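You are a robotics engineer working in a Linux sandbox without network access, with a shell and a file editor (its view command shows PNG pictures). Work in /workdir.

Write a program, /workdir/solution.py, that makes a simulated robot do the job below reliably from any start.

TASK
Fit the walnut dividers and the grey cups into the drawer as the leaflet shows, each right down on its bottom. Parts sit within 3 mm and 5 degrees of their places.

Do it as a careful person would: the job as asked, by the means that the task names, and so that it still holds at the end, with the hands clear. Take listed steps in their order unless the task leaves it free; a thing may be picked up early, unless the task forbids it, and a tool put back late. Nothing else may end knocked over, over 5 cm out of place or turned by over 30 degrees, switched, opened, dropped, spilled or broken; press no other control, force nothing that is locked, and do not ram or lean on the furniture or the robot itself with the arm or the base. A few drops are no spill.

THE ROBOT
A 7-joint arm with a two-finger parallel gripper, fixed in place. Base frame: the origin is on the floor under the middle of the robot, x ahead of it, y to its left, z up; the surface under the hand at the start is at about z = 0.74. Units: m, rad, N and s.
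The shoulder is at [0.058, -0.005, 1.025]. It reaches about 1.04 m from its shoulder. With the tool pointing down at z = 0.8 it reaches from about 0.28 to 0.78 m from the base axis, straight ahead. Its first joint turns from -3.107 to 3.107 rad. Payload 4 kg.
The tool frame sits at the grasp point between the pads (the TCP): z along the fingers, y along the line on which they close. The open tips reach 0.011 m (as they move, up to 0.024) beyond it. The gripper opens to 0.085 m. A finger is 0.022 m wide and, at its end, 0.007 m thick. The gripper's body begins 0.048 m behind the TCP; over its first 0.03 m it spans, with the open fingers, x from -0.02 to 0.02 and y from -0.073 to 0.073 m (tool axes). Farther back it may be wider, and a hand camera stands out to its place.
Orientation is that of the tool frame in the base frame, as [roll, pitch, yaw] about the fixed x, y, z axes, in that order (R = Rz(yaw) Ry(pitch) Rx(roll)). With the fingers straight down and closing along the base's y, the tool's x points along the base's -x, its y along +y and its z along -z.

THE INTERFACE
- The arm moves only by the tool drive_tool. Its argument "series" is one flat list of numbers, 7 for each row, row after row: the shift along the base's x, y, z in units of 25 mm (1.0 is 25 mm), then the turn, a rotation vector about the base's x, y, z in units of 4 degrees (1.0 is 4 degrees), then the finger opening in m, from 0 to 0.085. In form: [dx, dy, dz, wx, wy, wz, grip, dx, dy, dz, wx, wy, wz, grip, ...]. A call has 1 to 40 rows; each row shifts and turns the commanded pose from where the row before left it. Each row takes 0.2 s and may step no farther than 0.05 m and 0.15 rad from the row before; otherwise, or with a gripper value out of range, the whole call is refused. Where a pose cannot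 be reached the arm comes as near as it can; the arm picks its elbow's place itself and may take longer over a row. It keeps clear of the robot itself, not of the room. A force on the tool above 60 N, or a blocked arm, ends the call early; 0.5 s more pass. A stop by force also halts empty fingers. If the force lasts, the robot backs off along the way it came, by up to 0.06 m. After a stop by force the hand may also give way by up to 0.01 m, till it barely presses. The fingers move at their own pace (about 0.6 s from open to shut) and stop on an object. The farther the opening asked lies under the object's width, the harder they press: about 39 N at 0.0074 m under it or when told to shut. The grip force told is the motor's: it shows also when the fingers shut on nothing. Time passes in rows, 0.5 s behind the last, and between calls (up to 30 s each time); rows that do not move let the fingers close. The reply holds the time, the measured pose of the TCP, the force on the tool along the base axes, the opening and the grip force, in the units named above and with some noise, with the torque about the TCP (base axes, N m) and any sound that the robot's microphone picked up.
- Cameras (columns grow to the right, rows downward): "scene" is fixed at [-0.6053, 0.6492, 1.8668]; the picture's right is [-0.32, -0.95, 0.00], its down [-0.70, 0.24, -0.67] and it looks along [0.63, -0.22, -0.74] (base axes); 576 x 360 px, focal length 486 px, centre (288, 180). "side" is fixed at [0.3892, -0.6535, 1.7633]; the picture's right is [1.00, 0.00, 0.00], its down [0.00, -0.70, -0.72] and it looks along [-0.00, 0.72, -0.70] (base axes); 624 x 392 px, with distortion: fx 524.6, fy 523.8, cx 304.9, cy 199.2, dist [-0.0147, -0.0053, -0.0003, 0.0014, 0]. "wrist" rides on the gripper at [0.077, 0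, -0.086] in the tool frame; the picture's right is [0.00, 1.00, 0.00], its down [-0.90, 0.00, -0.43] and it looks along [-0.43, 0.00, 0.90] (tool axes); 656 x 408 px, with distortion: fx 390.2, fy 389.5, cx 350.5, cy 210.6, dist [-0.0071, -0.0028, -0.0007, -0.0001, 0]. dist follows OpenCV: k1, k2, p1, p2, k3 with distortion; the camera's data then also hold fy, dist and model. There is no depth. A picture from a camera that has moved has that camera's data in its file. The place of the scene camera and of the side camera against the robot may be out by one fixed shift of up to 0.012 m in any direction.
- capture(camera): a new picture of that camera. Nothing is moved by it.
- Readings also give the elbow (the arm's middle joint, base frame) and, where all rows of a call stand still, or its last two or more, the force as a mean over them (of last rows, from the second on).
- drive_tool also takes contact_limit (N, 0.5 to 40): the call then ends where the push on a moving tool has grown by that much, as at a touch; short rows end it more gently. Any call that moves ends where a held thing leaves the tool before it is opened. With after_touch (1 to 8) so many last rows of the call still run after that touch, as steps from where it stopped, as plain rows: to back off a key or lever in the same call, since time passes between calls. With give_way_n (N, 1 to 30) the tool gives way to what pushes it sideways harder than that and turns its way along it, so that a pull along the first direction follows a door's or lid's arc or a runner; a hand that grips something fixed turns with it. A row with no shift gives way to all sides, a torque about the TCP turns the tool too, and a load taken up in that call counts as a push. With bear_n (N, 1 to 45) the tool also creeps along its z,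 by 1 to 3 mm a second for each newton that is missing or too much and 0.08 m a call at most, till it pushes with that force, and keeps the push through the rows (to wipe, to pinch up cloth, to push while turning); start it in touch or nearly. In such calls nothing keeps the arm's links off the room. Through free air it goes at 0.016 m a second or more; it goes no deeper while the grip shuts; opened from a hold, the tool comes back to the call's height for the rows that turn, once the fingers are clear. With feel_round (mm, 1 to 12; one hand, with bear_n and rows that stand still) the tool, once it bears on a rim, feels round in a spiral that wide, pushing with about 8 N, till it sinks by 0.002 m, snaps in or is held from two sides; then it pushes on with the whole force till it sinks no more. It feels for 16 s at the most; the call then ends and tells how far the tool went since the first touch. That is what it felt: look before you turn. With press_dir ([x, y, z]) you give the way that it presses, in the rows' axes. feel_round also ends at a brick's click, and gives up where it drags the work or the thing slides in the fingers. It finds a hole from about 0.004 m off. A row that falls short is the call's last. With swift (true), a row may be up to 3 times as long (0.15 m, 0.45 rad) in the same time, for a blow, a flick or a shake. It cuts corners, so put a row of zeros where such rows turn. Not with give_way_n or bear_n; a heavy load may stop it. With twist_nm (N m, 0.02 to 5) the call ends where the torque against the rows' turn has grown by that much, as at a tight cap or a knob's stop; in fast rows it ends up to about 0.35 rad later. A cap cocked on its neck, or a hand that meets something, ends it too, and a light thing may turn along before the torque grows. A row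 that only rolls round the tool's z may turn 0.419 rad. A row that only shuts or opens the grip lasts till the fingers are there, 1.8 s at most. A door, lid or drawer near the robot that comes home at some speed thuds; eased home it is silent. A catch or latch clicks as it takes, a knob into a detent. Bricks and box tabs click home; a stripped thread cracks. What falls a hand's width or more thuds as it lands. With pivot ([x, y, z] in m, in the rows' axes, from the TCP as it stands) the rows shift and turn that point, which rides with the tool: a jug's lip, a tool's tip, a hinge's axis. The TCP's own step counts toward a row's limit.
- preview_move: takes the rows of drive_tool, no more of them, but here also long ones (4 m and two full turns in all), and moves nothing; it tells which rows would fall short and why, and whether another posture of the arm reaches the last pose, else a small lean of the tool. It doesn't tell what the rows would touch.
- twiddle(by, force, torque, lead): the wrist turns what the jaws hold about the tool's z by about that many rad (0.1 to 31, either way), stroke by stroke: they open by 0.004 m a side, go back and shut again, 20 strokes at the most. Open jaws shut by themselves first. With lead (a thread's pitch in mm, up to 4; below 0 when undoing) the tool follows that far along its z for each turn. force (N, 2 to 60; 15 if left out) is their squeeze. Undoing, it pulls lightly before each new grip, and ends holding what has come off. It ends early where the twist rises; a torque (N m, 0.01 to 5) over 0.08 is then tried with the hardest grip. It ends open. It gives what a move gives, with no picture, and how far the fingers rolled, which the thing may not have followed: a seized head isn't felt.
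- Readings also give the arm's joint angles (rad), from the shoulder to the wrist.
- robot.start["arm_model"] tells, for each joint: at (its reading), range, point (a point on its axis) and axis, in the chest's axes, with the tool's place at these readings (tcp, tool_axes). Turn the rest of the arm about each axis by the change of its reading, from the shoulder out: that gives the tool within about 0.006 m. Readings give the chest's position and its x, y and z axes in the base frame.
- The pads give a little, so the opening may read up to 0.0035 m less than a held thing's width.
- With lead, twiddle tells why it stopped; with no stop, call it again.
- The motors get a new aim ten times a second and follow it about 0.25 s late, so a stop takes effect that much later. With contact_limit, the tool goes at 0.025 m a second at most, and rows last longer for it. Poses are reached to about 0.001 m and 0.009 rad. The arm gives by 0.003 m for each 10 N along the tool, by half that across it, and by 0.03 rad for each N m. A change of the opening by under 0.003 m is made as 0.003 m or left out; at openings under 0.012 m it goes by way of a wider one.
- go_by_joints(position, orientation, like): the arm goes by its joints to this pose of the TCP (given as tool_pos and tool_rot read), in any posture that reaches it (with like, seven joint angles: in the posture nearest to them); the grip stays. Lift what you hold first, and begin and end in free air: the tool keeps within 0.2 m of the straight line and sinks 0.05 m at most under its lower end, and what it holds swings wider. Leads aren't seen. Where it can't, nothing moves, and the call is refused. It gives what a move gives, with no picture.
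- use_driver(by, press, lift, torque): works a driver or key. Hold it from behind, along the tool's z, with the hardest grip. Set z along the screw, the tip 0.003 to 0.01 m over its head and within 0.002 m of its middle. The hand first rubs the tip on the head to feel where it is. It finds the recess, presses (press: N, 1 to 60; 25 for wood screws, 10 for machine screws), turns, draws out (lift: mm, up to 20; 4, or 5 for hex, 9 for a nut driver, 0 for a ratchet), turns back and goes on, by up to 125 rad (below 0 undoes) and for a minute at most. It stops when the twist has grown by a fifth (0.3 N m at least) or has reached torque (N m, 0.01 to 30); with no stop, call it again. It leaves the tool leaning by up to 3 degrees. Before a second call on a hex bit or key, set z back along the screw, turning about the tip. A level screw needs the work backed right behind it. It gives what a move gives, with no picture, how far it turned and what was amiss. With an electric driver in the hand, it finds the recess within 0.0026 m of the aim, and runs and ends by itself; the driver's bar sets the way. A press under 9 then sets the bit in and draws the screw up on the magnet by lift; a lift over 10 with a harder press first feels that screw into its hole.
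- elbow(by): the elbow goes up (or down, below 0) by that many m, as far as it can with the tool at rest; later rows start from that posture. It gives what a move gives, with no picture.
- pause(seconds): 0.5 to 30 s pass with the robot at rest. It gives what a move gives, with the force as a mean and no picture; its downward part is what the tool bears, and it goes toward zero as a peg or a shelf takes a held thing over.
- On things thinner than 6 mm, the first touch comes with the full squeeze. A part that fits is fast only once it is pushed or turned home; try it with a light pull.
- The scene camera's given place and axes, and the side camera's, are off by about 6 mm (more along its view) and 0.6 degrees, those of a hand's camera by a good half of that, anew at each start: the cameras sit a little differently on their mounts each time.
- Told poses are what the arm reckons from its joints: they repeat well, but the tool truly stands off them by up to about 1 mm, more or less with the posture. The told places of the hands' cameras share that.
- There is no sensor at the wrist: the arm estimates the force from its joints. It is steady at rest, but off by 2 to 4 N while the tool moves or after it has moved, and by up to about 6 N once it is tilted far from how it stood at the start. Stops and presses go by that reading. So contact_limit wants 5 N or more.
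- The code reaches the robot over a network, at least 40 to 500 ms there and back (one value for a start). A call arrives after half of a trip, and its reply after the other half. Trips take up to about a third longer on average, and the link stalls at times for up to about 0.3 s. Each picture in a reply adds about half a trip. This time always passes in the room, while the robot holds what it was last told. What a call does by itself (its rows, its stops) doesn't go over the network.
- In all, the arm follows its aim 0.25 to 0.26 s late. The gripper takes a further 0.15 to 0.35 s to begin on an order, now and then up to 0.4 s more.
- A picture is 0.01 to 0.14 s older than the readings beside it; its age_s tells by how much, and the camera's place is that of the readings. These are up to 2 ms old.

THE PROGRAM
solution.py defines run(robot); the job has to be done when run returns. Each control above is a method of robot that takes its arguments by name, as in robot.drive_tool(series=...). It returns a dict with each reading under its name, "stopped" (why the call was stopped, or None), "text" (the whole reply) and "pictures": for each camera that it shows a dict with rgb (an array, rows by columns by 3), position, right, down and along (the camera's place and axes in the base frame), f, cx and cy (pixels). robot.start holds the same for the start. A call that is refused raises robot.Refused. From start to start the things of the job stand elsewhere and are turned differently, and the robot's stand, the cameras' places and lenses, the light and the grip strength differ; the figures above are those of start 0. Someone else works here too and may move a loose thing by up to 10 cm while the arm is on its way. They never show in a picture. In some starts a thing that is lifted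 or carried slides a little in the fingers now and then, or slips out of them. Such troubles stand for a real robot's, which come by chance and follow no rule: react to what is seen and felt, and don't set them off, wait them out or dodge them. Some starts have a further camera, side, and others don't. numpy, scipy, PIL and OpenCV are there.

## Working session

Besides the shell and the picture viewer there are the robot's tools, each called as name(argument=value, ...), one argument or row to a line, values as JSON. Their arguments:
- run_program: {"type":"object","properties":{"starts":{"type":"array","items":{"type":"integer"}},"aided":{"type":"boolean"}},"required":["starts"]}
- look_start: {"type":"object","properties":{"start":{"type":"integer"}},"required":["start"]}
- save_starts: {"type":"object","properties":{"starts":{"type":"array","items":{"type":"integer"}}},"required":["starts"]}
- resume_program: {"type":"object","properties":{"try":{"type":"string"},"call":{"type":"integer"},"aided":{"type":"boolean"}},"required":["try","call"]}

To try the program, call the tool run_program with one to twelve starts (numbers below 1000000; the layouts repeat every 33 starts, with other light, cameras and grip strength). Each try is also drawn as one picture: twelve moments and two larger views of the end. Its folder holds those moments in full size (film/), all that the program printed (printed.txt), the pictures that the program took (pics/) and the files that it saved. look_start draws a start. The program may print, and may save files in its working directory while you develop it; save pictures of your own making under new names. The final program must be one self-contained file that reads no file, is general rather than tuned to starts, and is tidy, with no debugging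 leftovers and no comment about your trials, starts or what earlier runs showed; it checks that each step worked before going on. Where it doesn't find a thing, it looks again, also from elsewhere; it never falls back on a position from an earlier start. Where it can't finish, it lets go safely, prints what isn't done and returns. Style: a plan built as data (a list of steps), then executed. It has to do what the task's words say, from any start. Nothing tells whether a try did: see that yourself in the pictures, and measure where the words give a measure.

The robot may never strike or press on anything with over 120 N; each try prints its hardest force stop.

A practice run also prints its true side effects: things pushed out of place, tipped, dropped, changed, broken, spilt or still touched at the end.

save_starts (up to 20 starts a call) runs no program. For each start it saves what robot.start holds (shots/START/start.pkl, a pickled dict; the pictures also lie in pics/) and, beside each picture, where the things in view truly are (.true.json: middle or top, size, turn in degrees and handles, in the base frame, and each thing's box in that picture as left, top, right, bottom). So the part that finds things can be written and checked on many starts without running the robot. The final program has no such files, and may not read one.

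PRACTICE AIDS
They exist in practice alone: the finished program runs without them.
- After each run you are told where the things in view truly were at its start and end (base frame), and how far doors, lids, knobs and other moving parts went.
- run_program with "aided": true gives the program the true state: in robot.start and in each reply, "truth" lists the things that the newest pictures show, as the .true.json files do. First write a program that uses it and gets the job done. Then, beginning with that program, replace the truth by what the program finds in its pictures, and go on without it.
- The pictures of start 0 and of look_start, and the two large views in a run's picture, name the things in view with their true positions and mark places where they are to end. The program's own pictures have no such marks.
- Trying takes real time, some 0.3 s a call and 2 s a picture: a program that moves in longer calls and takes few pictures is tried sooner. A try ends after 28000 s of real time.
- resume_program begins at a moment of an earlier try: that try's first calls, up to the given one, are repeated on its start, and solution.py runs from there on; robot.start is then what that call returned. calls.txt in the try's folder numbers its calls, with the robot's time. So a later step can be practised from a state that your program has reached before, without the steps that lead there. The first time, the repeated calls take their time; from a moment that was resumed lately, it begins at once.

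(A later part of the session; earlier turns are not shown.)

View /workdir/runs/031_start37/film.png

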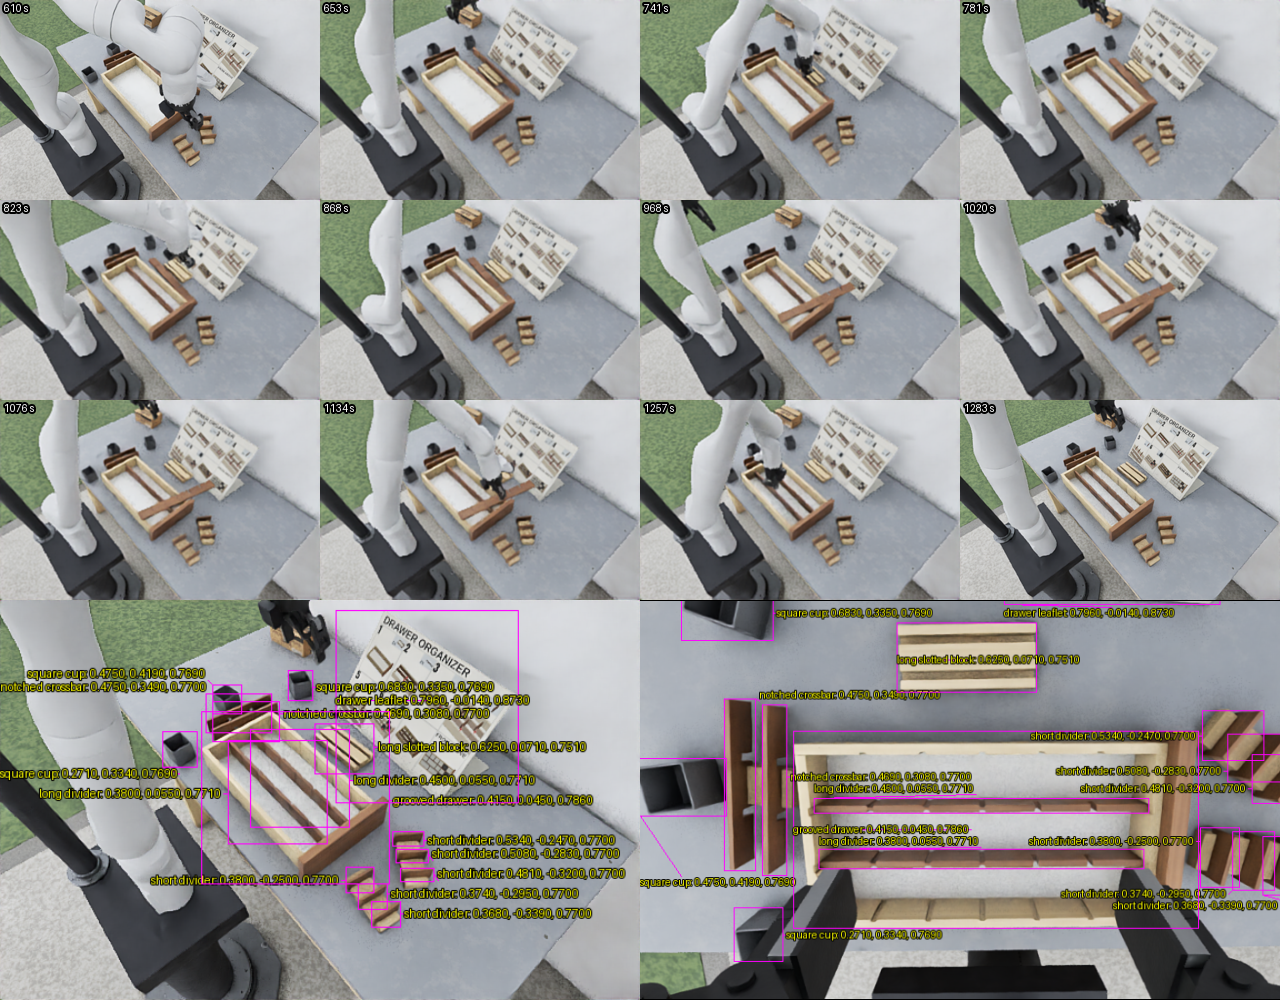

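run_program(
  starts=[34,35,38,39,41,42],
  aided=true,
)

```text
start 34: the program ran to its end; ended at 1785 s after 943 calls; force stops 0; side effects: none; picture: runs/032_start34/film.png
truly, at the start (base frame, m): long divider middle [0.545, 0.438, 0.77], turned -48.0 degrees; long divider middle [0.575, 0.465, 0.77], turned -48.0 degrees; notched crossbar middle [0.289, 0.614, 0.77], turned -51.0 degrees; notched crossbar middle [0.316, 0.582, 0.77], turned -51.0 degrees; short divider middle [0.564, 0.004, 0.77], turned -13.0 degrees; short divider middle [0.608, -0.006, 0.77], turned -13.0 degrees; short divider middle [0.652, -0.017, 0.77], turned -13.0 degrees; short divider middle [0.744, 0.154, 0.77], turned -52.0 degrees; short divider middle [0.772, 0.119, 0.77], turned -52.0 degrees; short divider middle [0.8, 0.083, 0.77], turned -52.0 degrees; square cup middle [0.131, 0.425, 0.769], turned 113.0 degrees; square cup middle [0.152, 0.647, 0.769], turned 11.0 degrees; square cup middle [0.237, 0.767, 0.769], turned 114.0 degrees; grooved drawer middle [0.438, 0.29, 0.786], turned -45.0 degrees; long slotted block middle [0.56, 0.451, 0.751], turned 42.0 degrees; narrow slotted block middle [0.303, 0.598, 0.751], turned -51.0 degrees
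truly, at the end (base frame, m): long divider middle [0.407, 0.273, 0.771], turned -45.0 degrees; long divider middle [0.456, 0.321, 0.771], turned -45.0 degrees; notched crossbar middle [0.478, 0.25, 0.771], turned 135.0 degrees; notched crossbar middle [0.525, 0.204, 0.771], turned -45.0 degrees; short divider middle [0.431, 0.297, 0.771], turned -45.0 degrees; short divider middle [0.338, 0.39, 0.771], turned -45.0 degrees; short divider middle [0.481, 0.346, 0.771], turned -45.0 degrees; short divider middle [0.336, 0.295, 0.771], turned -45.0 degrees; short divider middle [0.433, 0.392, 0.771], turned -45.0 degrees; short divider middle [0.939, 0.272, 0.762], turned -46.0 degrees; square cup middle [0.453, 0.18, 0.778], turned 45.0 degrees; square cup middle [0.55, 0.278, 0.778], turned -45.0 degrees; square cup middle [0.344, 0.694, 0.768], turned 85.0 degrees; narrow slotted block middle [0.303, 0.598, 0.751], turned -50.0 degrees; drawer leaflet middle [0.628, 0.648, 0.873], turned -57.0 degrees; bumper carton middle [0.382, 0.948, 0.775], turned -37.0 degrees

start 35: the program ran to its end; ended at 1712 s after 707 calls; force stops 0; side effects: none; picture: runs/032_start35/film.png
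truly, at the start (base frame, m): long divider middle [0.649, -0.095, 0.77], turned -100.0 degrees; long divider middle [0.689, -0.103, 0.77], turned -100.0 degrees; notched crossbar middle [0.464, 0.165, 0.77], turned -72.0 degrees; notched crossbar middle [0.477, 0.125, 0.77], turned -72.0 degrees; short divider middle [0.376, -0.426, 0.77], turned -105.0 degrees; short divider middle [0.364, -0.469, 0.77], turned -105.0 degrees; short divider middle [0.353, -0.513, 0.77], turned -105.0 degrees; short divider middle [0.655, -0.424, 0.77], turned -81.0 degrees; short divider middle [0.663, -0.469, 0.77], turned -81.0 degrees; short divider middle [0.67, -0.513, 0.77], turned -81.0 degrees; square cup middle [0.404, 0.379, 0.769], turned 91.0 degrees; square cup middle [0.505, 0.257, 0.769], turned 79.0 degrees; square cup middle [0.734, 0.229, 0.769], turned -63.0 degrees; wide slotted block middle [0.364, -0.469, 0.751], turned -105.0 degrees; grooved drawer middle [0.465, -0.155, 0.786], turned -90.0 degrees
truly, at the end (base frame, m): long divider middle [0.499, -0.145, 0.771], turned -90.0 degrees; long divider middle [0.431, -0.145, 0.771], turned -90.0 degrees; notched crossbar middle [0.465, -0.211, 0.771], turned -90.0 degrees; notched crossbar middle [0.465, -0.277, 0.771], turned -90.0 degrees; short divider middle [0.535, -0.145, 0.771], turned -90.0 degrees; short divider middle [0.465, -0.145, 0.771], turned -90.0 degrees; short divider middle [0.465, -0.013, 0.771], turned -90.0 degrees; short divider middle [0.397, -0.079, 0.771], turned -90.0 degrees; short divider middle [0.534, -0.079, 0.771], turned -90.0 degrees; short divider middle [0.534, -0.013, 0.771], turned -90.0 degrees; square cup middle [0.535, -0.244, 0.778], turned 0.0 degrees;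 square cup middle [0.397, -0.244, 0.778], turned 90.0 degrees; square cup middle [0.465, -0.311, 0.778], turned 180.0 degrees; grooved drawer middle [0.465, -0.155, 0.786], turned -90.0 degrees; wide slotted block middle [0.364, -0.47, 0.751], turned -104.0 degrees; wide slotted block middle [0.663, -0.468, 0.751], turned -81.0 degrees

start 38: the program ran to its end; ended at 843 s after 413 calls; force stops 0; side effects: none; picture: runs/032_start38/film.png
truly, at the start (base frame, m): long divider middle [0.431, -0.471, 0.77], turned -139.0 degrees; long divider middle [0.458, -0.502, 0.77], turned -139.0 degrees; notched crossbar middle [0.626, -0.115, 0.77], turned -144.0 degrees; notched crossbar middle [0.592, -0.14, 0.77], turned -144.0 degrees; short divider middle [0.089, -0.406, 0.77], turned -108.0 degrees; short divider middle [0.075, -0.449, 0.77], turned -108.0 degrees; short divider middle [0.061, -0.492, 0.77], turned -108.0 degrees; short divider middle [0.206, -0.606, 0.77], turned -136.0 degrees; short divider middle [0.174, -0.637, 0.77], turned -136.0 degrees; short divider middle [0.141, -0.669, 0.77], turned -136.0 degrees; square cup middle [0.497, 0.014, 0.769], turned -31.0 degrees; square cup middle [0.618, 0.034, 0.769], turned -172.0 degrees; square cup middle [0.774, -0.149, 0.769], turned -163.0 degrees; narrow slotted block middle [0.609, -0.128, 0.751], turned -144.0 degrees
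truly, at the end (base frame, m): long divider middle [0.399, -0.491, 0.784], turned -140.0 degrees; long divider middle [0.455, -0.504, 0.77], turned -139.0 degrees; notched crossbar middle [0.626, -0.115, 0.77], turned -144.0 degrees; notched crossbar middle [0.592, -0.14, 0.77], turned -144.0 degrees; short divider middle [0.089, -0.406, 0.77], turned -108.0 degrees; short divider middle [0.075, -0.449, 0.77], turned -108.0 degrees; short divider middle [0.061, -0.492, 0.77], turned -108.0 degrees; short divider middle [0.206, -0.606, 0.77], turned -136.0 degrees; short divider middle [0.174, -0.637, 0.77], turned -136.0 degrees; short divider middle [0.141, -0.669, 0.77], turned -136.0 degrees; square cup middle [0.497, 0.014, 0.769], turned -31.0 degrees; square cup middle [0.618, 0.034, 0.769], turned -172.0 degrees; square cup middle [0.774, -0.149, 0.769], turned -163.0 degrees; wide slotted block middle [0.174, -0.637, 0.751], turned -136.0 degrees; long slotted block middle [0.442, -0.489, 0.751], turned -49.0 degrees; wide slotted block middle [0.075, -0.449, 0.751], turned -108.0 degrees

start 39: the program ran to its end; ended at 2089 s after 976 calls; force stops 0; side effects: none; picture: runs/032_start39/film.png
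truly, at the start (base frame, m): long divider middle [0.537, 0.374, 0.77], turned -51.0 degrees; long divider middle [0.568, 0.399, 0.77], turned -51.0 degrees; notched crossbar middle [0.112, 0.54, 0.77], turned -34.0 degrees; notched crossbar middle [0.147, 0.517, 0.77], turned -34.0 degrees; short divider middle [0.51, 0.096, 0.77], turned -12.0 degrees; short divider middle [0.554, 0.087, 0.77], turned -12.0 degrees; short divider middle [0.598, 0.078, 0.77], turned -12.0 degrees; short divider middle [0.62, 0.186, 0.77], turned -50.0 degrees; short divider middle [0.649, 0.152, 0.77], turned -50.0 degrees; short divider middle [0.678, 0.117, 0.77], turned -50.0 degrees; square cup middle [-0.039, 0.524, 0.769], turned -139.0 degrees; square cup middle [-0.03, 0.645, 0.769], turned 178.0 degrees; square cup middle [0.077, 0.771, 0.769], turned 109.0 degrees; narrow slotted block middle [0.13, 0.528, 0.751], turned -34.0 degrees; grooved drawer middle [0.332, 0.326, 0.786], turned -45.0 degrees
truly, at the end (base frame, m): long divider middle [0.35, 0.357, 0.771], turned -45.0 degrees; long divider middle [0.301, 0.308, 0.771], turned -45.0 degrees; notched crossbar middle [0.17, 0.5, 0.757], turned -42.0 degrees; notched crossbar middle [0.419, 0.239, 0.771], turned -45.0 degrees; short divider middle [0.325, 0.333, 0.771], turned -45.0 degrees; short divider middle [0.374, 0.382, 0.771], turned -45.0 degrees; short divider middle [0.281, 0.475, 0.771], turned -45.0 degrees; short divider middle [0.232, 0.426, 0.771], turned -45.0 degrees; short divider middle [0.229, 0.33, 0.771], turned -45.0 degrees; short divider middle [0.328, 0.428, 0.771], turned -45.0 degrees; square cup middle [0.347, 0.214, 0.778], turned 135.0 degrees; square cup middle [0.445, 0.31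, 0.778], turned 136.0 degrees; square cup middle [0.115, 0.809, 0.768], turned -81.0 degrees; bumper carton middle [0.276, 0.983, 0.775], turned -37.0 degrees; narrow slotted block middle [0.129, 0.53, 0.751], turned -34.0 degrees

start 41: the program ran to its end; ended at 1965 s after 940 calls; force stops 0; side effects: none; picture: runs/032_start41/film.png
truly, at the start (base frame, m): long divider middle [0.636, -0.162, 0.77], turned -94.0 degrees; long divider middle [0.675, -0.165, 0.77], turned -94.0 degrees; notched crossbar middle [0.585, 0.172, 0.77], turned -63.0 degrees; notched crossbar middle [0.605, 0.134, 0.77], turned -63.0 degrees; short divider middle [0.472, -0.423, 0.77], turned -94.0 degrees; short divider middle [0.469, -0.468, 0.77], turned -94.0 degrees; short divider middle [0.466, -0.513, 0.77], turned -94.0 degrees; short divider middle [0.628, -0.419, 0.77], turned -113.0 degrees; short divider middle [0.61, -0.461, 0.77], turned -113.0 degrees; short divider middle [0.592, -0.502, 0.77], turned -113.0 degrees; square cup middle [0.397, 0.259, 0.769], turned -31.0 degrees; square cup middle [0.501, 0.317, 0.769], turned 84.0 degrees; square cup middle [0.622, 0.383, 0.769], turned 0.0 degrees; grooved drawer middle [0.465, -0.155, 0.786], turned -90.0 degrees; long slotted block middle [0.656, -0.164, 0.751], turned -4.0 degrees; wide slotted block middle [0.469, -0.468, 0.751], turned -94.0 degrees
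truly, at the end (base frame, m): long divider middle [0.43, -0.145, 0.771], turned -90.0 degrees; long divider middle [0.5, -0.145, 0.771], turned -90.0 degrees; notched crossbar middle [0.465, -0.277, 0.771], turned -90.0 degrees; notched crossbar middle [0.465, -0.211, 0.771], turned 90.0 degrees; short divider middle [0.465, -0.145, 0.771], turned -90.0 degrees; short divider middle [0.396, -0.079, 0.771], turned -90.0 degrees; short divider middle [0.534, -0.079, 0.771], turned -90.0 degrees; short divider middle [0.465, -0.013, 0.771], turned -90.0 degrees; short divider middle [0.534, -0.145, 0.771], turned -90.0 degrees; short divider middle [0.534, -0.013, 0.771], turned -90.0 degrees; square cup middle [0.396, -0.243, 0.778], turned -90.0 degrees; square cup middle [0.535, -0.244, 0.778], turned 90.0 degrees; square cup middle [0.465, -0.31, 0.777], turned 65.0 degrees; drawer leaflet middle [0.893, -0.203, 0.873], turned -90.0 degrees; long slotted block middle [0.72, -0.16, 0.751], turned -1.0 degrees; grooved drawer middle [0.465, -0.155, 0.786], turned -90.0 degrees

start 42: the program ran to its end; ended at 1202 s after 497 calls; force stops 0; side effects: none; picture: runs/032_start42/film.png
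truly, at the start (base frame, m): long divider middle [0.597, -0.076, 0.77], turned -102.0 degrees; long divider middle [0.636, -0.084, 0.77], turned -102.0 degrees; notched crossbar middle [0.569, 0.224, 0.77], turned -106.0 degrees; notched crossbar middle [0.558, 0.184, 0.77], turned -106.0 degrees; short divider middle [0.339, -0.413, 0.77], turned -68.0 degrees; short divider middle [0.356, -0.454, 0.77], turned -68.0 degrees; short divider middle [0.373, -0.496, 0.77], turned -68.0 degrees; short divider middle [0.472, -0.442, 0.77], turned -81.0 degrees; short divider middle [0.479, -0.486, 0.77], turned -81.0 degrees; short divider middle [0.486, -0.531, 0.77], turned -81.0 degrees; square cup middle [0.37, 0.21, 0.769], turned 171.0 degrees; square cup middle [0.322, 0.327, 0.769], turned 121.0 degrees; square cup middle [0.653, 0.345, 0.769], turned -105.0 degrees; grooved drawer middle [0.415, -0.105, 0.786], turned -90.0 degrees; long slotted block middle [0.617, -0.08, 0.751], turned -12.0 degrees
truly, at the end (base frame, m): long divider middle [0.599, -0.081, 0.77], turned 91.0 degrees; long divider middle [0.449, -0.095, 0.771], turned -90.0 degrees; notched crossbar middle [0.569, 0.224, 0.77], turned -106.0 degrees; notched crossbar middle [0.558, 0.184, 0.77], turned -106.0 degrees; short divider middle [0.339, -0.413, 0.77], turned -68.0 degrees; short divider middle [0.356, -0.454, 0.77], turned -68.0 degrees; short divider middle [0.373, -0.496, 0.77], turned -68.0 degrees; short divider middle [0.472, -0.442, 0.77], turned -81.0 degrees; short divider middle [0.479, -0.486, 0.77], turned -81.0 degrees; short divider middle [0.486, -0.531, 0.77], turned -81.0 degrees; square cup middle [0.37, 0.21, 0.769], turned 171.0 degrees; square cup middle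 [0.322, 0.327, 0.769], turned 121.0 degrees; square cup middle [0.653, 0.345, 0.769], turned -105.0 degrees; long slotted block middle [0.621, -0.08, 0.751], turned 1.0 degrees; drawer leaflet middle [0.809, -0.06, 0.873], turned -86.0 degrees; grooved drawer middle [0.415, -0.105, 0.786], turned -90.0 degrees
```

```bash
cd /workdir/dev; python3 ds.py 032 520
```

```text
== 032_start34
    #48 m0 drop long [#96 the long divider does not stand as it seemed to] L0.96(-10,134,21 e1 0/0) w9:0/0 p0=-0
    #204 m5 drop crossbar L0.96(-162,156,48 e0 82/81) w44:14/16F p0=-0 L0.89(211,41,95 e0 90/90) w6:68/0 p0=-1
    #299 m7 drop short [#345 the short divider does not stand as it seemed to] L0.95(334,-94,29 e1 5/175) w65:0/0 p0=-0
    #473 m14 drop short [#497 no short divider can be taken] [#521 no short divider can be taken] [#559 the short divider does not go in] p0=-7 [#572 the short divider does not stand as it seemed to] [#598 no short divider can be taken] L0.7(-73,295,50 e210 0/168) w64:14/16 [#634 the fingers did not close on the short divider] [#658 no short divider can be taken] GAVE UP short dividerTraceback (most recent call last):
  File "/workdir/dev/ds.py", line 19, in <module>
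    elif t[0]=='DRAG': add='nodrag' if t[1]=='None' else 'drag(%.0f,%.0f)'%(float(t[4]),float(t[5]))
                                                                                  ~^^^
IndexError: list index out of range
```

```bash
cd /workdir; ls; ls dev src; wc -l src/*.py; cat dev/ds.py; ls -d */ | head -50
```

```text
dev
pics
runs
shots
solution.py
src
src_024
src_026
src_028
src_031
start0
v
dev:
build.py
cal.pkl
calls.py
common.py
ds.py
e1.py
e2.py
e3.py
e4.py
e5.py
ed.py
geo1.pkl
geo1.py
geo2.py
leafchk.py
lg.sh
lib0.py
lib1.py
plan.py
probe1.py
probe2.py
rec.py
resume.py
rs.sh
show.py
sm.sh
sol.py
t1.py
t10.py
t11.py
t12.py
t13.py
t14.py
t15.py
t16.py
t17.py
t18.py
t19.py
t2.py
t20.py
t21.py
t22.py
t23.py
t24.py
t25.py
t26.py
t27.py
t28.py
t29.py
t3.py
t30.py
t4.py
t5.py
t6.py
t7.py
t8.py
t9.py
vis0.py
x1.py
xd1.py
xdrop.py
xl2.py

src:
p1_model.py
p2_vision.py
p3_arm.py
p4_job.py
  261 src/p1_model.py
  396 src/p2_vision.py
  184 src/p3_arm.py
  745 src/p4_job.py
 1586 total
# one line for each loss in the runs
import sys,glob,re
for d in sorted(glob.glob('/workdir/runs/%s*'%sys.argv[1])):
    print('==',d.split('/')[-1]); line=None; m=-1; last=None
    for l in open(d+'/log.txt'):
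        l=re.sub(r'np.float64|array|[()\[\],]',' ',l); w=l.split(); t=w[2:]
        if not t: continue
        add=None
        if t[0]=='MARK': m+=1
        elif t[0]=='DROPPED' or 'left the tool' in l and t[0]=='!!':
            if line: print('  ',line)
            line=''; add='%s m%d %s'%(w[0],m,'drop '+t[1] if t[0]=='DROPPED' else 'SLIP')
        elif t[0]=='fallen': last=[round(float(x)) for x in t[-6:-3]]
        elif t[0]=='LOCATED':
            i=[k for k,x in enumerate(t) if x.startswith('d=')]
            e=max(abs(float(x)) for x in t[i[0]+1:i[0]+4]) if i else -1
            add='L%s(%s e%.0f %s)'%(t[t.index('TRUE')-1] if i else t[-1],','.join(map(str,last)),e,t[i[0]+5] if i else '')
        elif t[0]=='RIGHT': add='none' if t[2]=='None' else 'w%.0f:%.0f/%.0f%s'%(float(t[3]),*[__import__('math').degrees(__import__('math').acos(min(1,-float(x)))) for x in (t[6],t[9])],'F' if float(t[12])>80 else '')
        elif t[0]=='DRAG': add='nodrag' if t[1]=='None' else 'drag(%.0f,%.0f)'%(float(t[4]),float(t[5]))
        elif t[:2]==['put','down']: add='p%s=%.0f'%(t[2],float(t[3]))
        elif t[0]=='TROUBLE' and 'practice' not in l and 'left the tool' not in l: add='[%s %s]'%(w[0],' '.join(t[1:])[:60])
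        elif t[0] in('GAVE','CRASH','TIDY'): add=' '.join(t)[:200]
        elif t[0]=='!!' and 'as was asked' not in l and 'heard' not in l: add='!!'+' '.join(t[2:])[:50]
        if add: line=(line or '')+' '+add
    if line: print('  ',line[:int(sys.argv[2]) if len(sys.argv)>2 else 600])
dev/
pics/
runs/
shots/
src/
src_024/
src_026/
src_028/
src_031/
start0/
v/
```

```bash
cd /workdir; cat src/p1_model.py
```

```text
"""Fits the walnut dividers and the grey cups into the drawer, as the leaflet shows.

Poses are 4 x 4 matrices in the base frame. The drawer's frame lies on the table under the middle
of its hollow, with x toward the walnut front. A part's frame lies in the middle of its bottom,
with x along its length and y across the two faces that the fingers take.
"""
import re
from collections import namedtuple
from contextlib import suppress
from copy import copy

import cv2
import numpy as np
from numpy.linalg import inv, norm
from scipy.ndimage import binary_closing, label, map_coordinates, minimum_filter
from scipy.optimize import least_squares
from scipy.spatial import cKDTree
from scipy.spatial.transform import Rotation

MM = 0.001
DEG = np.pi / 180

# ---------------------------------------------------------------------------------- the plan

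Step = namedtuple("Step", "panel kind x y turn")    # place in the drawer: mm, mm, degrees

PLAN = [
    Step(2, "long divider", 0, 34.5, 0),
    Step(2, "long divider", 0, -34.5, 0),
    Step(3, "crossbar", 132, 0, 90),
    Step(3, "crossbar", 66, 0, 90),
    Step(4, "short divider", 0, 0, 90),
    Step(4, "short divider", -132, 0, 90),
    Step(4, "short divider", -66, -69, 90),
    Step(5, "short divider", 0, 69, 90),
    Step(5, "short divider", -66, 69, 90),
    Step(5, "short divider", -132, 69, 90),
    Step(6, "cup", 99, -69, 0),
    Step(6, "cup", 99, 69, 0),
    Step(6, "cup", 165, 0, 0),
]


# ------------------------------------------------------------------------------------- poses

def pose(x=0.0, y=0.0, z=0.0, yaw=0.0):
    return twist([x, y, z, 0, 0, yaw])


def twist(six):
    """The pose with this shift and this rotation vector."""
    T = np.eye(4)
    T[:3, :3] = Rotation.from_rotvec(six[3:]).as_matrix()
    T[:3, 3] = six[:3]
    return T


def untwist(T):
    return np.r_[T[:3, 3], Rotation.from_matrix(T[:3, :3]).as_rotvec()]


def pitched(angle):
    return twist([0, 0, 0, 0, angle, 0])


def rolled(angle):
    return twist([0, 0, 0, angle, 0, 0])


def about(pivot, change):
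    """The motion that is this change in the pivot's frame."""
    return pivot @ change @ inv(pivot)


def raised(T, height):
    return pose(z=height) @ T


def carry(T, points):
    return np.asarray(points, float) @ T[:3, :3].T + T[:3, 3]


def yaw_of(T):
    return np.arctan2(T[1, 0], T[0, 0])


def levelled(T, z):
    return pose(*T[:2, 3], z, yaw_of(T))


def wrap(angle, period=2 * np.pi):
    return (angle + period / 2) % period - period / 2


def lattice(*axes):
    """All combinations of the given coordinates, one point a row."""
    return np.stack(np.meshgrid(*axes, indexing="ij"), -1).reshape(-1, len(axes))


# ------------------------------------------------------------------------------------ shapes

class Solid:
    """A body of boxes less cut-outs, each given as x0, x1, y0, y1, z0, z1 in mm."""

    def __init__(self, boxes, cuts=()):
        boxes, cuts = (np.array(b, float).reshape(-1, 3, 2) * MM for b in (boxes, cuts))
        self.bounds = np.c_[boxes[:, :, 0].min(0), boxes[:, :, 1].max(0)]
        self.middle, self.size = self.bounds.mean(1), np.ptp(self.bounds, axis=1)
        planes = [np.unique(np.concatenate([boxes, cuts])[:, k].round(7)) for k in range(3)]
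        middles = lattice(*[(p[1:] + p[:-1]) / 2 for p in planes])[:, None]
        within = [((middles > b[..., 0]) & (middles < b[..., 1])).all(2).any(1) for b in (boxes, cuts)]
        filled = (within[0] & ~within[1]).reshape([len(p) - 1 for p in planes])
        self.edges = np.array(list(self._edges(filled, planes)))
        self.boxes = np.array(list(self._boxes(filled, planes)))
        self.rim = self.edge_points(np.full(len(self.edges), 8))[0]

    @staticmethod
    def _edges(filled, planes):
        """Grid lines with one or three filled cells round them."""
        for k in range(3):
            i, j = [a for a in range(3) if a != k]
            cells = np.pad(filled, 1).astype(int).transpose(i, j, k)
            around = [cells[:-1, :-1], cells[1:, :-1], cells[:-1, 1:], cells[1:, 1:]]
            pattern = sum(c << n for n, c in enumerate(around)) * (sum(around) % 2)
            for a, b in np.argwhere(pattern.any(2)):
                changes = np.flatnonzero(np.diff(pattern[a, b]))
                for first, last in zip(changes, changes[1:]):
                    if pattern[a, b, first + 1]:
                        edge = np.zeros((2, 3))
                        edge[:, i], edge[:, j], edge[:, k] = planes[i][a], planes[j][b], planes[k][[first, last]]
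                        yield edge

    @staticmethod
    def _boxes(filled, planes):
        """Large boxes that together cover the filled cells."""
        left = filled.copy()
        while left.any():
            low = np.argwhere(left)[0]
            high = low + 1
            for k in (2, 1, 0):
                step = np.eye(3, dtype=int)[k]
                while high[k] < filled.shape[k] and filled[tuple(map(slice, low, high + step))].all():
                    high += step
            left[tuple(map(slice, low, high))] = False
            yield [planes[k][[low[k], high[k]]] for k in range(3)]

    def joined(self, other, T):
        """This body together with another that stands square to it."""
        both = copy(self)
        both.edges = np.r_[self.edges, carry(T, other.edges)]
        both.boxes = np.r_[self.boxes, np.sort(carry(T, other.boxes.transpose(0, 2, 1)).transpose(0, 2, 1))]
        return both

    def edge_points(self, counts):
        """So many points on each edge, with their edge's direction and number."""
        spans = self.edges[:, 1] - self.edges[:, 0]
        edge = np.repeat(np.arange(len(counts)), counts)
        share = (np.arange(len(edge)) - (np.cumsum(counts) - counts)[edge] + 1) / (counts[edge] + 1)
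        return self.edges[edge, 0] + share[:, None] * spans[edge], spans[edge] / norm(spans[edge], axis=1)[:, None], edge

    def entry(self, eye, rays):
        """At what multiple of its length each ray from the eye first meets the body."""
        rays = np.where(abs(rays) < 1e-9, 1e-9, rays)
        first = np.full(len(rays), np.inf)
        for box in self.boxes:
            low, high = (box[:, 0] - eye) / rays, (box[:, 1] - eye) / rays
            enter, leave = np.minimum(low, high).max(1), np.maximum(low, high).min(1)
            first = np.where((enter < leave) & (leave > 0), np.minimum(first, enter), first)
        return first

    def hides(self, eye, points):
        return self.entry(eye, points - eye) < 1 - 0.2 * MM / norm(points - eye, axis=1)

    def distance(self, points):
        """From the nearest of the points to the body."""
        outside = np.maximum(self.boxes[:, :, 0] - points[:, None], points[:, None] - self.boxes[:, :, 1])
        return norm(np.maximum(outside, 0), axis=2).min()


TABLE_Z = 0.74
TABLE = Solid([(-900, 900, -600, 600, -40, 0)])
FLOOR, WALL, FRONT = 8.5 * MM, 68 * MM, 92 * MM       # heights on the drawer
PLATE = 44 * MM                                     # height of a divider
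BOARD = Solid([(206.7, 225.4, -123.1, 123.1, 0, 91.9)])    # the walnut front
DRAWER = Solid(
    [(-206.7, 206.7, -110.8, 110.8, 0, 68), BOARD.bounds.ravel() / MM],
    [(-195.1, 195.1, -99.1, 99.1, 8.5, 69)]
    + [(x - 3.75, x + 3.75, -102, 102, 8.5, 69) for x in (-132, -66, 0, 66, 132)]
    + [(-198.1, 198.1, y - 5.25, y + 5.25, 8.5, 69) for y in (-34.5, 34.5)])

# turns: the turns about z, in degrees, that leave the part looking the same
# foot: its height over the table while it waits; bites: how deep the fingers may take it, in mm
# match: the share of its edges that a picture has to show
Kind = namedtuple("Kind", "solid turns foot bites match", defaults=[0.62])
KINDS = {
    "long divider": Kind(Solid(
        [(-197.25, 197.25, -4.5, 4.5, 0, 44)],
        [(x - 3.75, x + 3.75, -5, 5, 22, 45) for x in (66, 132)]
        + [(x - 3.75, x + 3.75, y, y + 4, -1, 45) for x in (-132, -66, 0) for y in (-5.5, 1.5)]), (0,), 8 * MM, (25, 18)),
    "crossbar": Kind(Solid(
        [(-101.25, 101.25, -3, 3, 0, 44)],
        [(x - 5.25, x + 5.25, -4, 4, -1, 22) for x in (-34.5, 34.5)]), (0, 180), 8 * MM, (25, 18, 13, 9)),
    "short divider": Kind(Solid([(-32.25, 32.25, -3, 3, 0, 44)]), (0, 180), 8 * MM, (25, 18, 13, 9)),
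    "cup": Kind(Solid([(-28.4, 28.4, -28.4, 28.4, 0, 58)], [(-26, 26, -26, 26, 3, 59)]), (0, 90, 180, 270), 0, (24, 18, 13), 0.42),
}
Part = namedtuple("Part", "kind pose")
Block = namedtuple("Block", "solid slots count")


def slotted(x, y, slots, width, count):
    cuts = [(-x - 1, x + 1, slot - width / 2, slot + width / 2, 8, 23) for slot in slots]
    return Block(Solid([(-x, x, -y, y, 0, 22)], cuts), [pose(0, slot * MM, 8 * MM) for slot in slots], count)


BLOCKS = {                                          # in which the dividers wait
    "long divider": slotted(80, 36, (-20, 20), 10.5, 1),
    "short divider": slotted(25, 65, (-45, 0, 45), 7.5, 2),
    "crossbar": slotted(24, 38, (-21, 21), 7.5, 1),
}


def shapes(parts, catalogue=KINDS):
    return [(catalogue[part.kind].solid, part.pose) for part in parts]


def gap(points, bodies):
    return min(solid.distance(carry(inv(T), points)) for solid, T in bodies)


SHOULDER = np.array([0.06, 0.0, 1.025])
UPPER_ARM, FOREARM = 0.421, 0.314
WRIST = (0, 0, -0.3095)                              # in the tool frame
FINGERS_DOWN = rolled(np.pi)                         # the camera is on the side of +x
WIDE_OPEN = 0.085


def tip_reach(opening):
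    """How far the finger tips stand out beyond the TCP."""
    return np.interp(opening, [0, 0.02, 0.04, 0.057, 0.07, 0.085], [24, 23.5, 22, 19, 16, 11]) * MM


def finger_boxes(opening):
    """Boxes round the pad, the link and the knuckle of each finger, in the tool frame."""
    y, z = opening / 2 / MM, tip_reach(opening) / MM
    one = np.array([(-11, 11, y, y + 7, z - 38, z), (-9, 9, y, y + 13, z - 50, z - 8),
                    (-14, 14, y, y + 22, z - 62, z - 44), (-14, 14, y + 15, y + 38, z - 80, z - 47)])
    other = one[:, [0, 1, 3, 2, 4, 5]] * (1, 1, -1, -1, 1, 1)
    return np.r_[one, other].reshape(-1, 3, 2) * MM


def hand_points(opening):
    """Points all over the outside of the fingers, the gripper's body and the camera, in the tool frame."""
    y, z = opening / 2 / MM, tip_reach(opening) / MM
    side = np.array([(11, y, z), (11, y + 7, z), (11, y + 8, z - 20), (13, y + 14, z - 37), (14, y + 29, z - 45),
                     (14, 58 + 0.35 * y, z - 82), (38, 62 + 0.25 * y, -100), (45, 45, -170)])
    side = np.concatenate([np.linspace(a, b, 6, endpoint=False) for a, b in zip(side, side[1:])])
    fingers = (side * lattice((-1, 0, 1), (-1, 1), (1,))[:, None]).reshape(-1, 3)
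    palm = lattice((-20, 20), np.linspace(-y - 10, y + 10, 5), np.linspace(z - 42, -80, 7))
    body = lattice((-38, 38), (-22, 0, 22), np.arange(-330, -80, 15))
    camera = np.r_[lattice(np.arange(45, 101, 11), np.linspace(-35, 35, 7), [-72]), lattice([100], (-35, 0, 35), (-100, -130))]
    return np.r_[fingers, palm, body, camera] * MM
```

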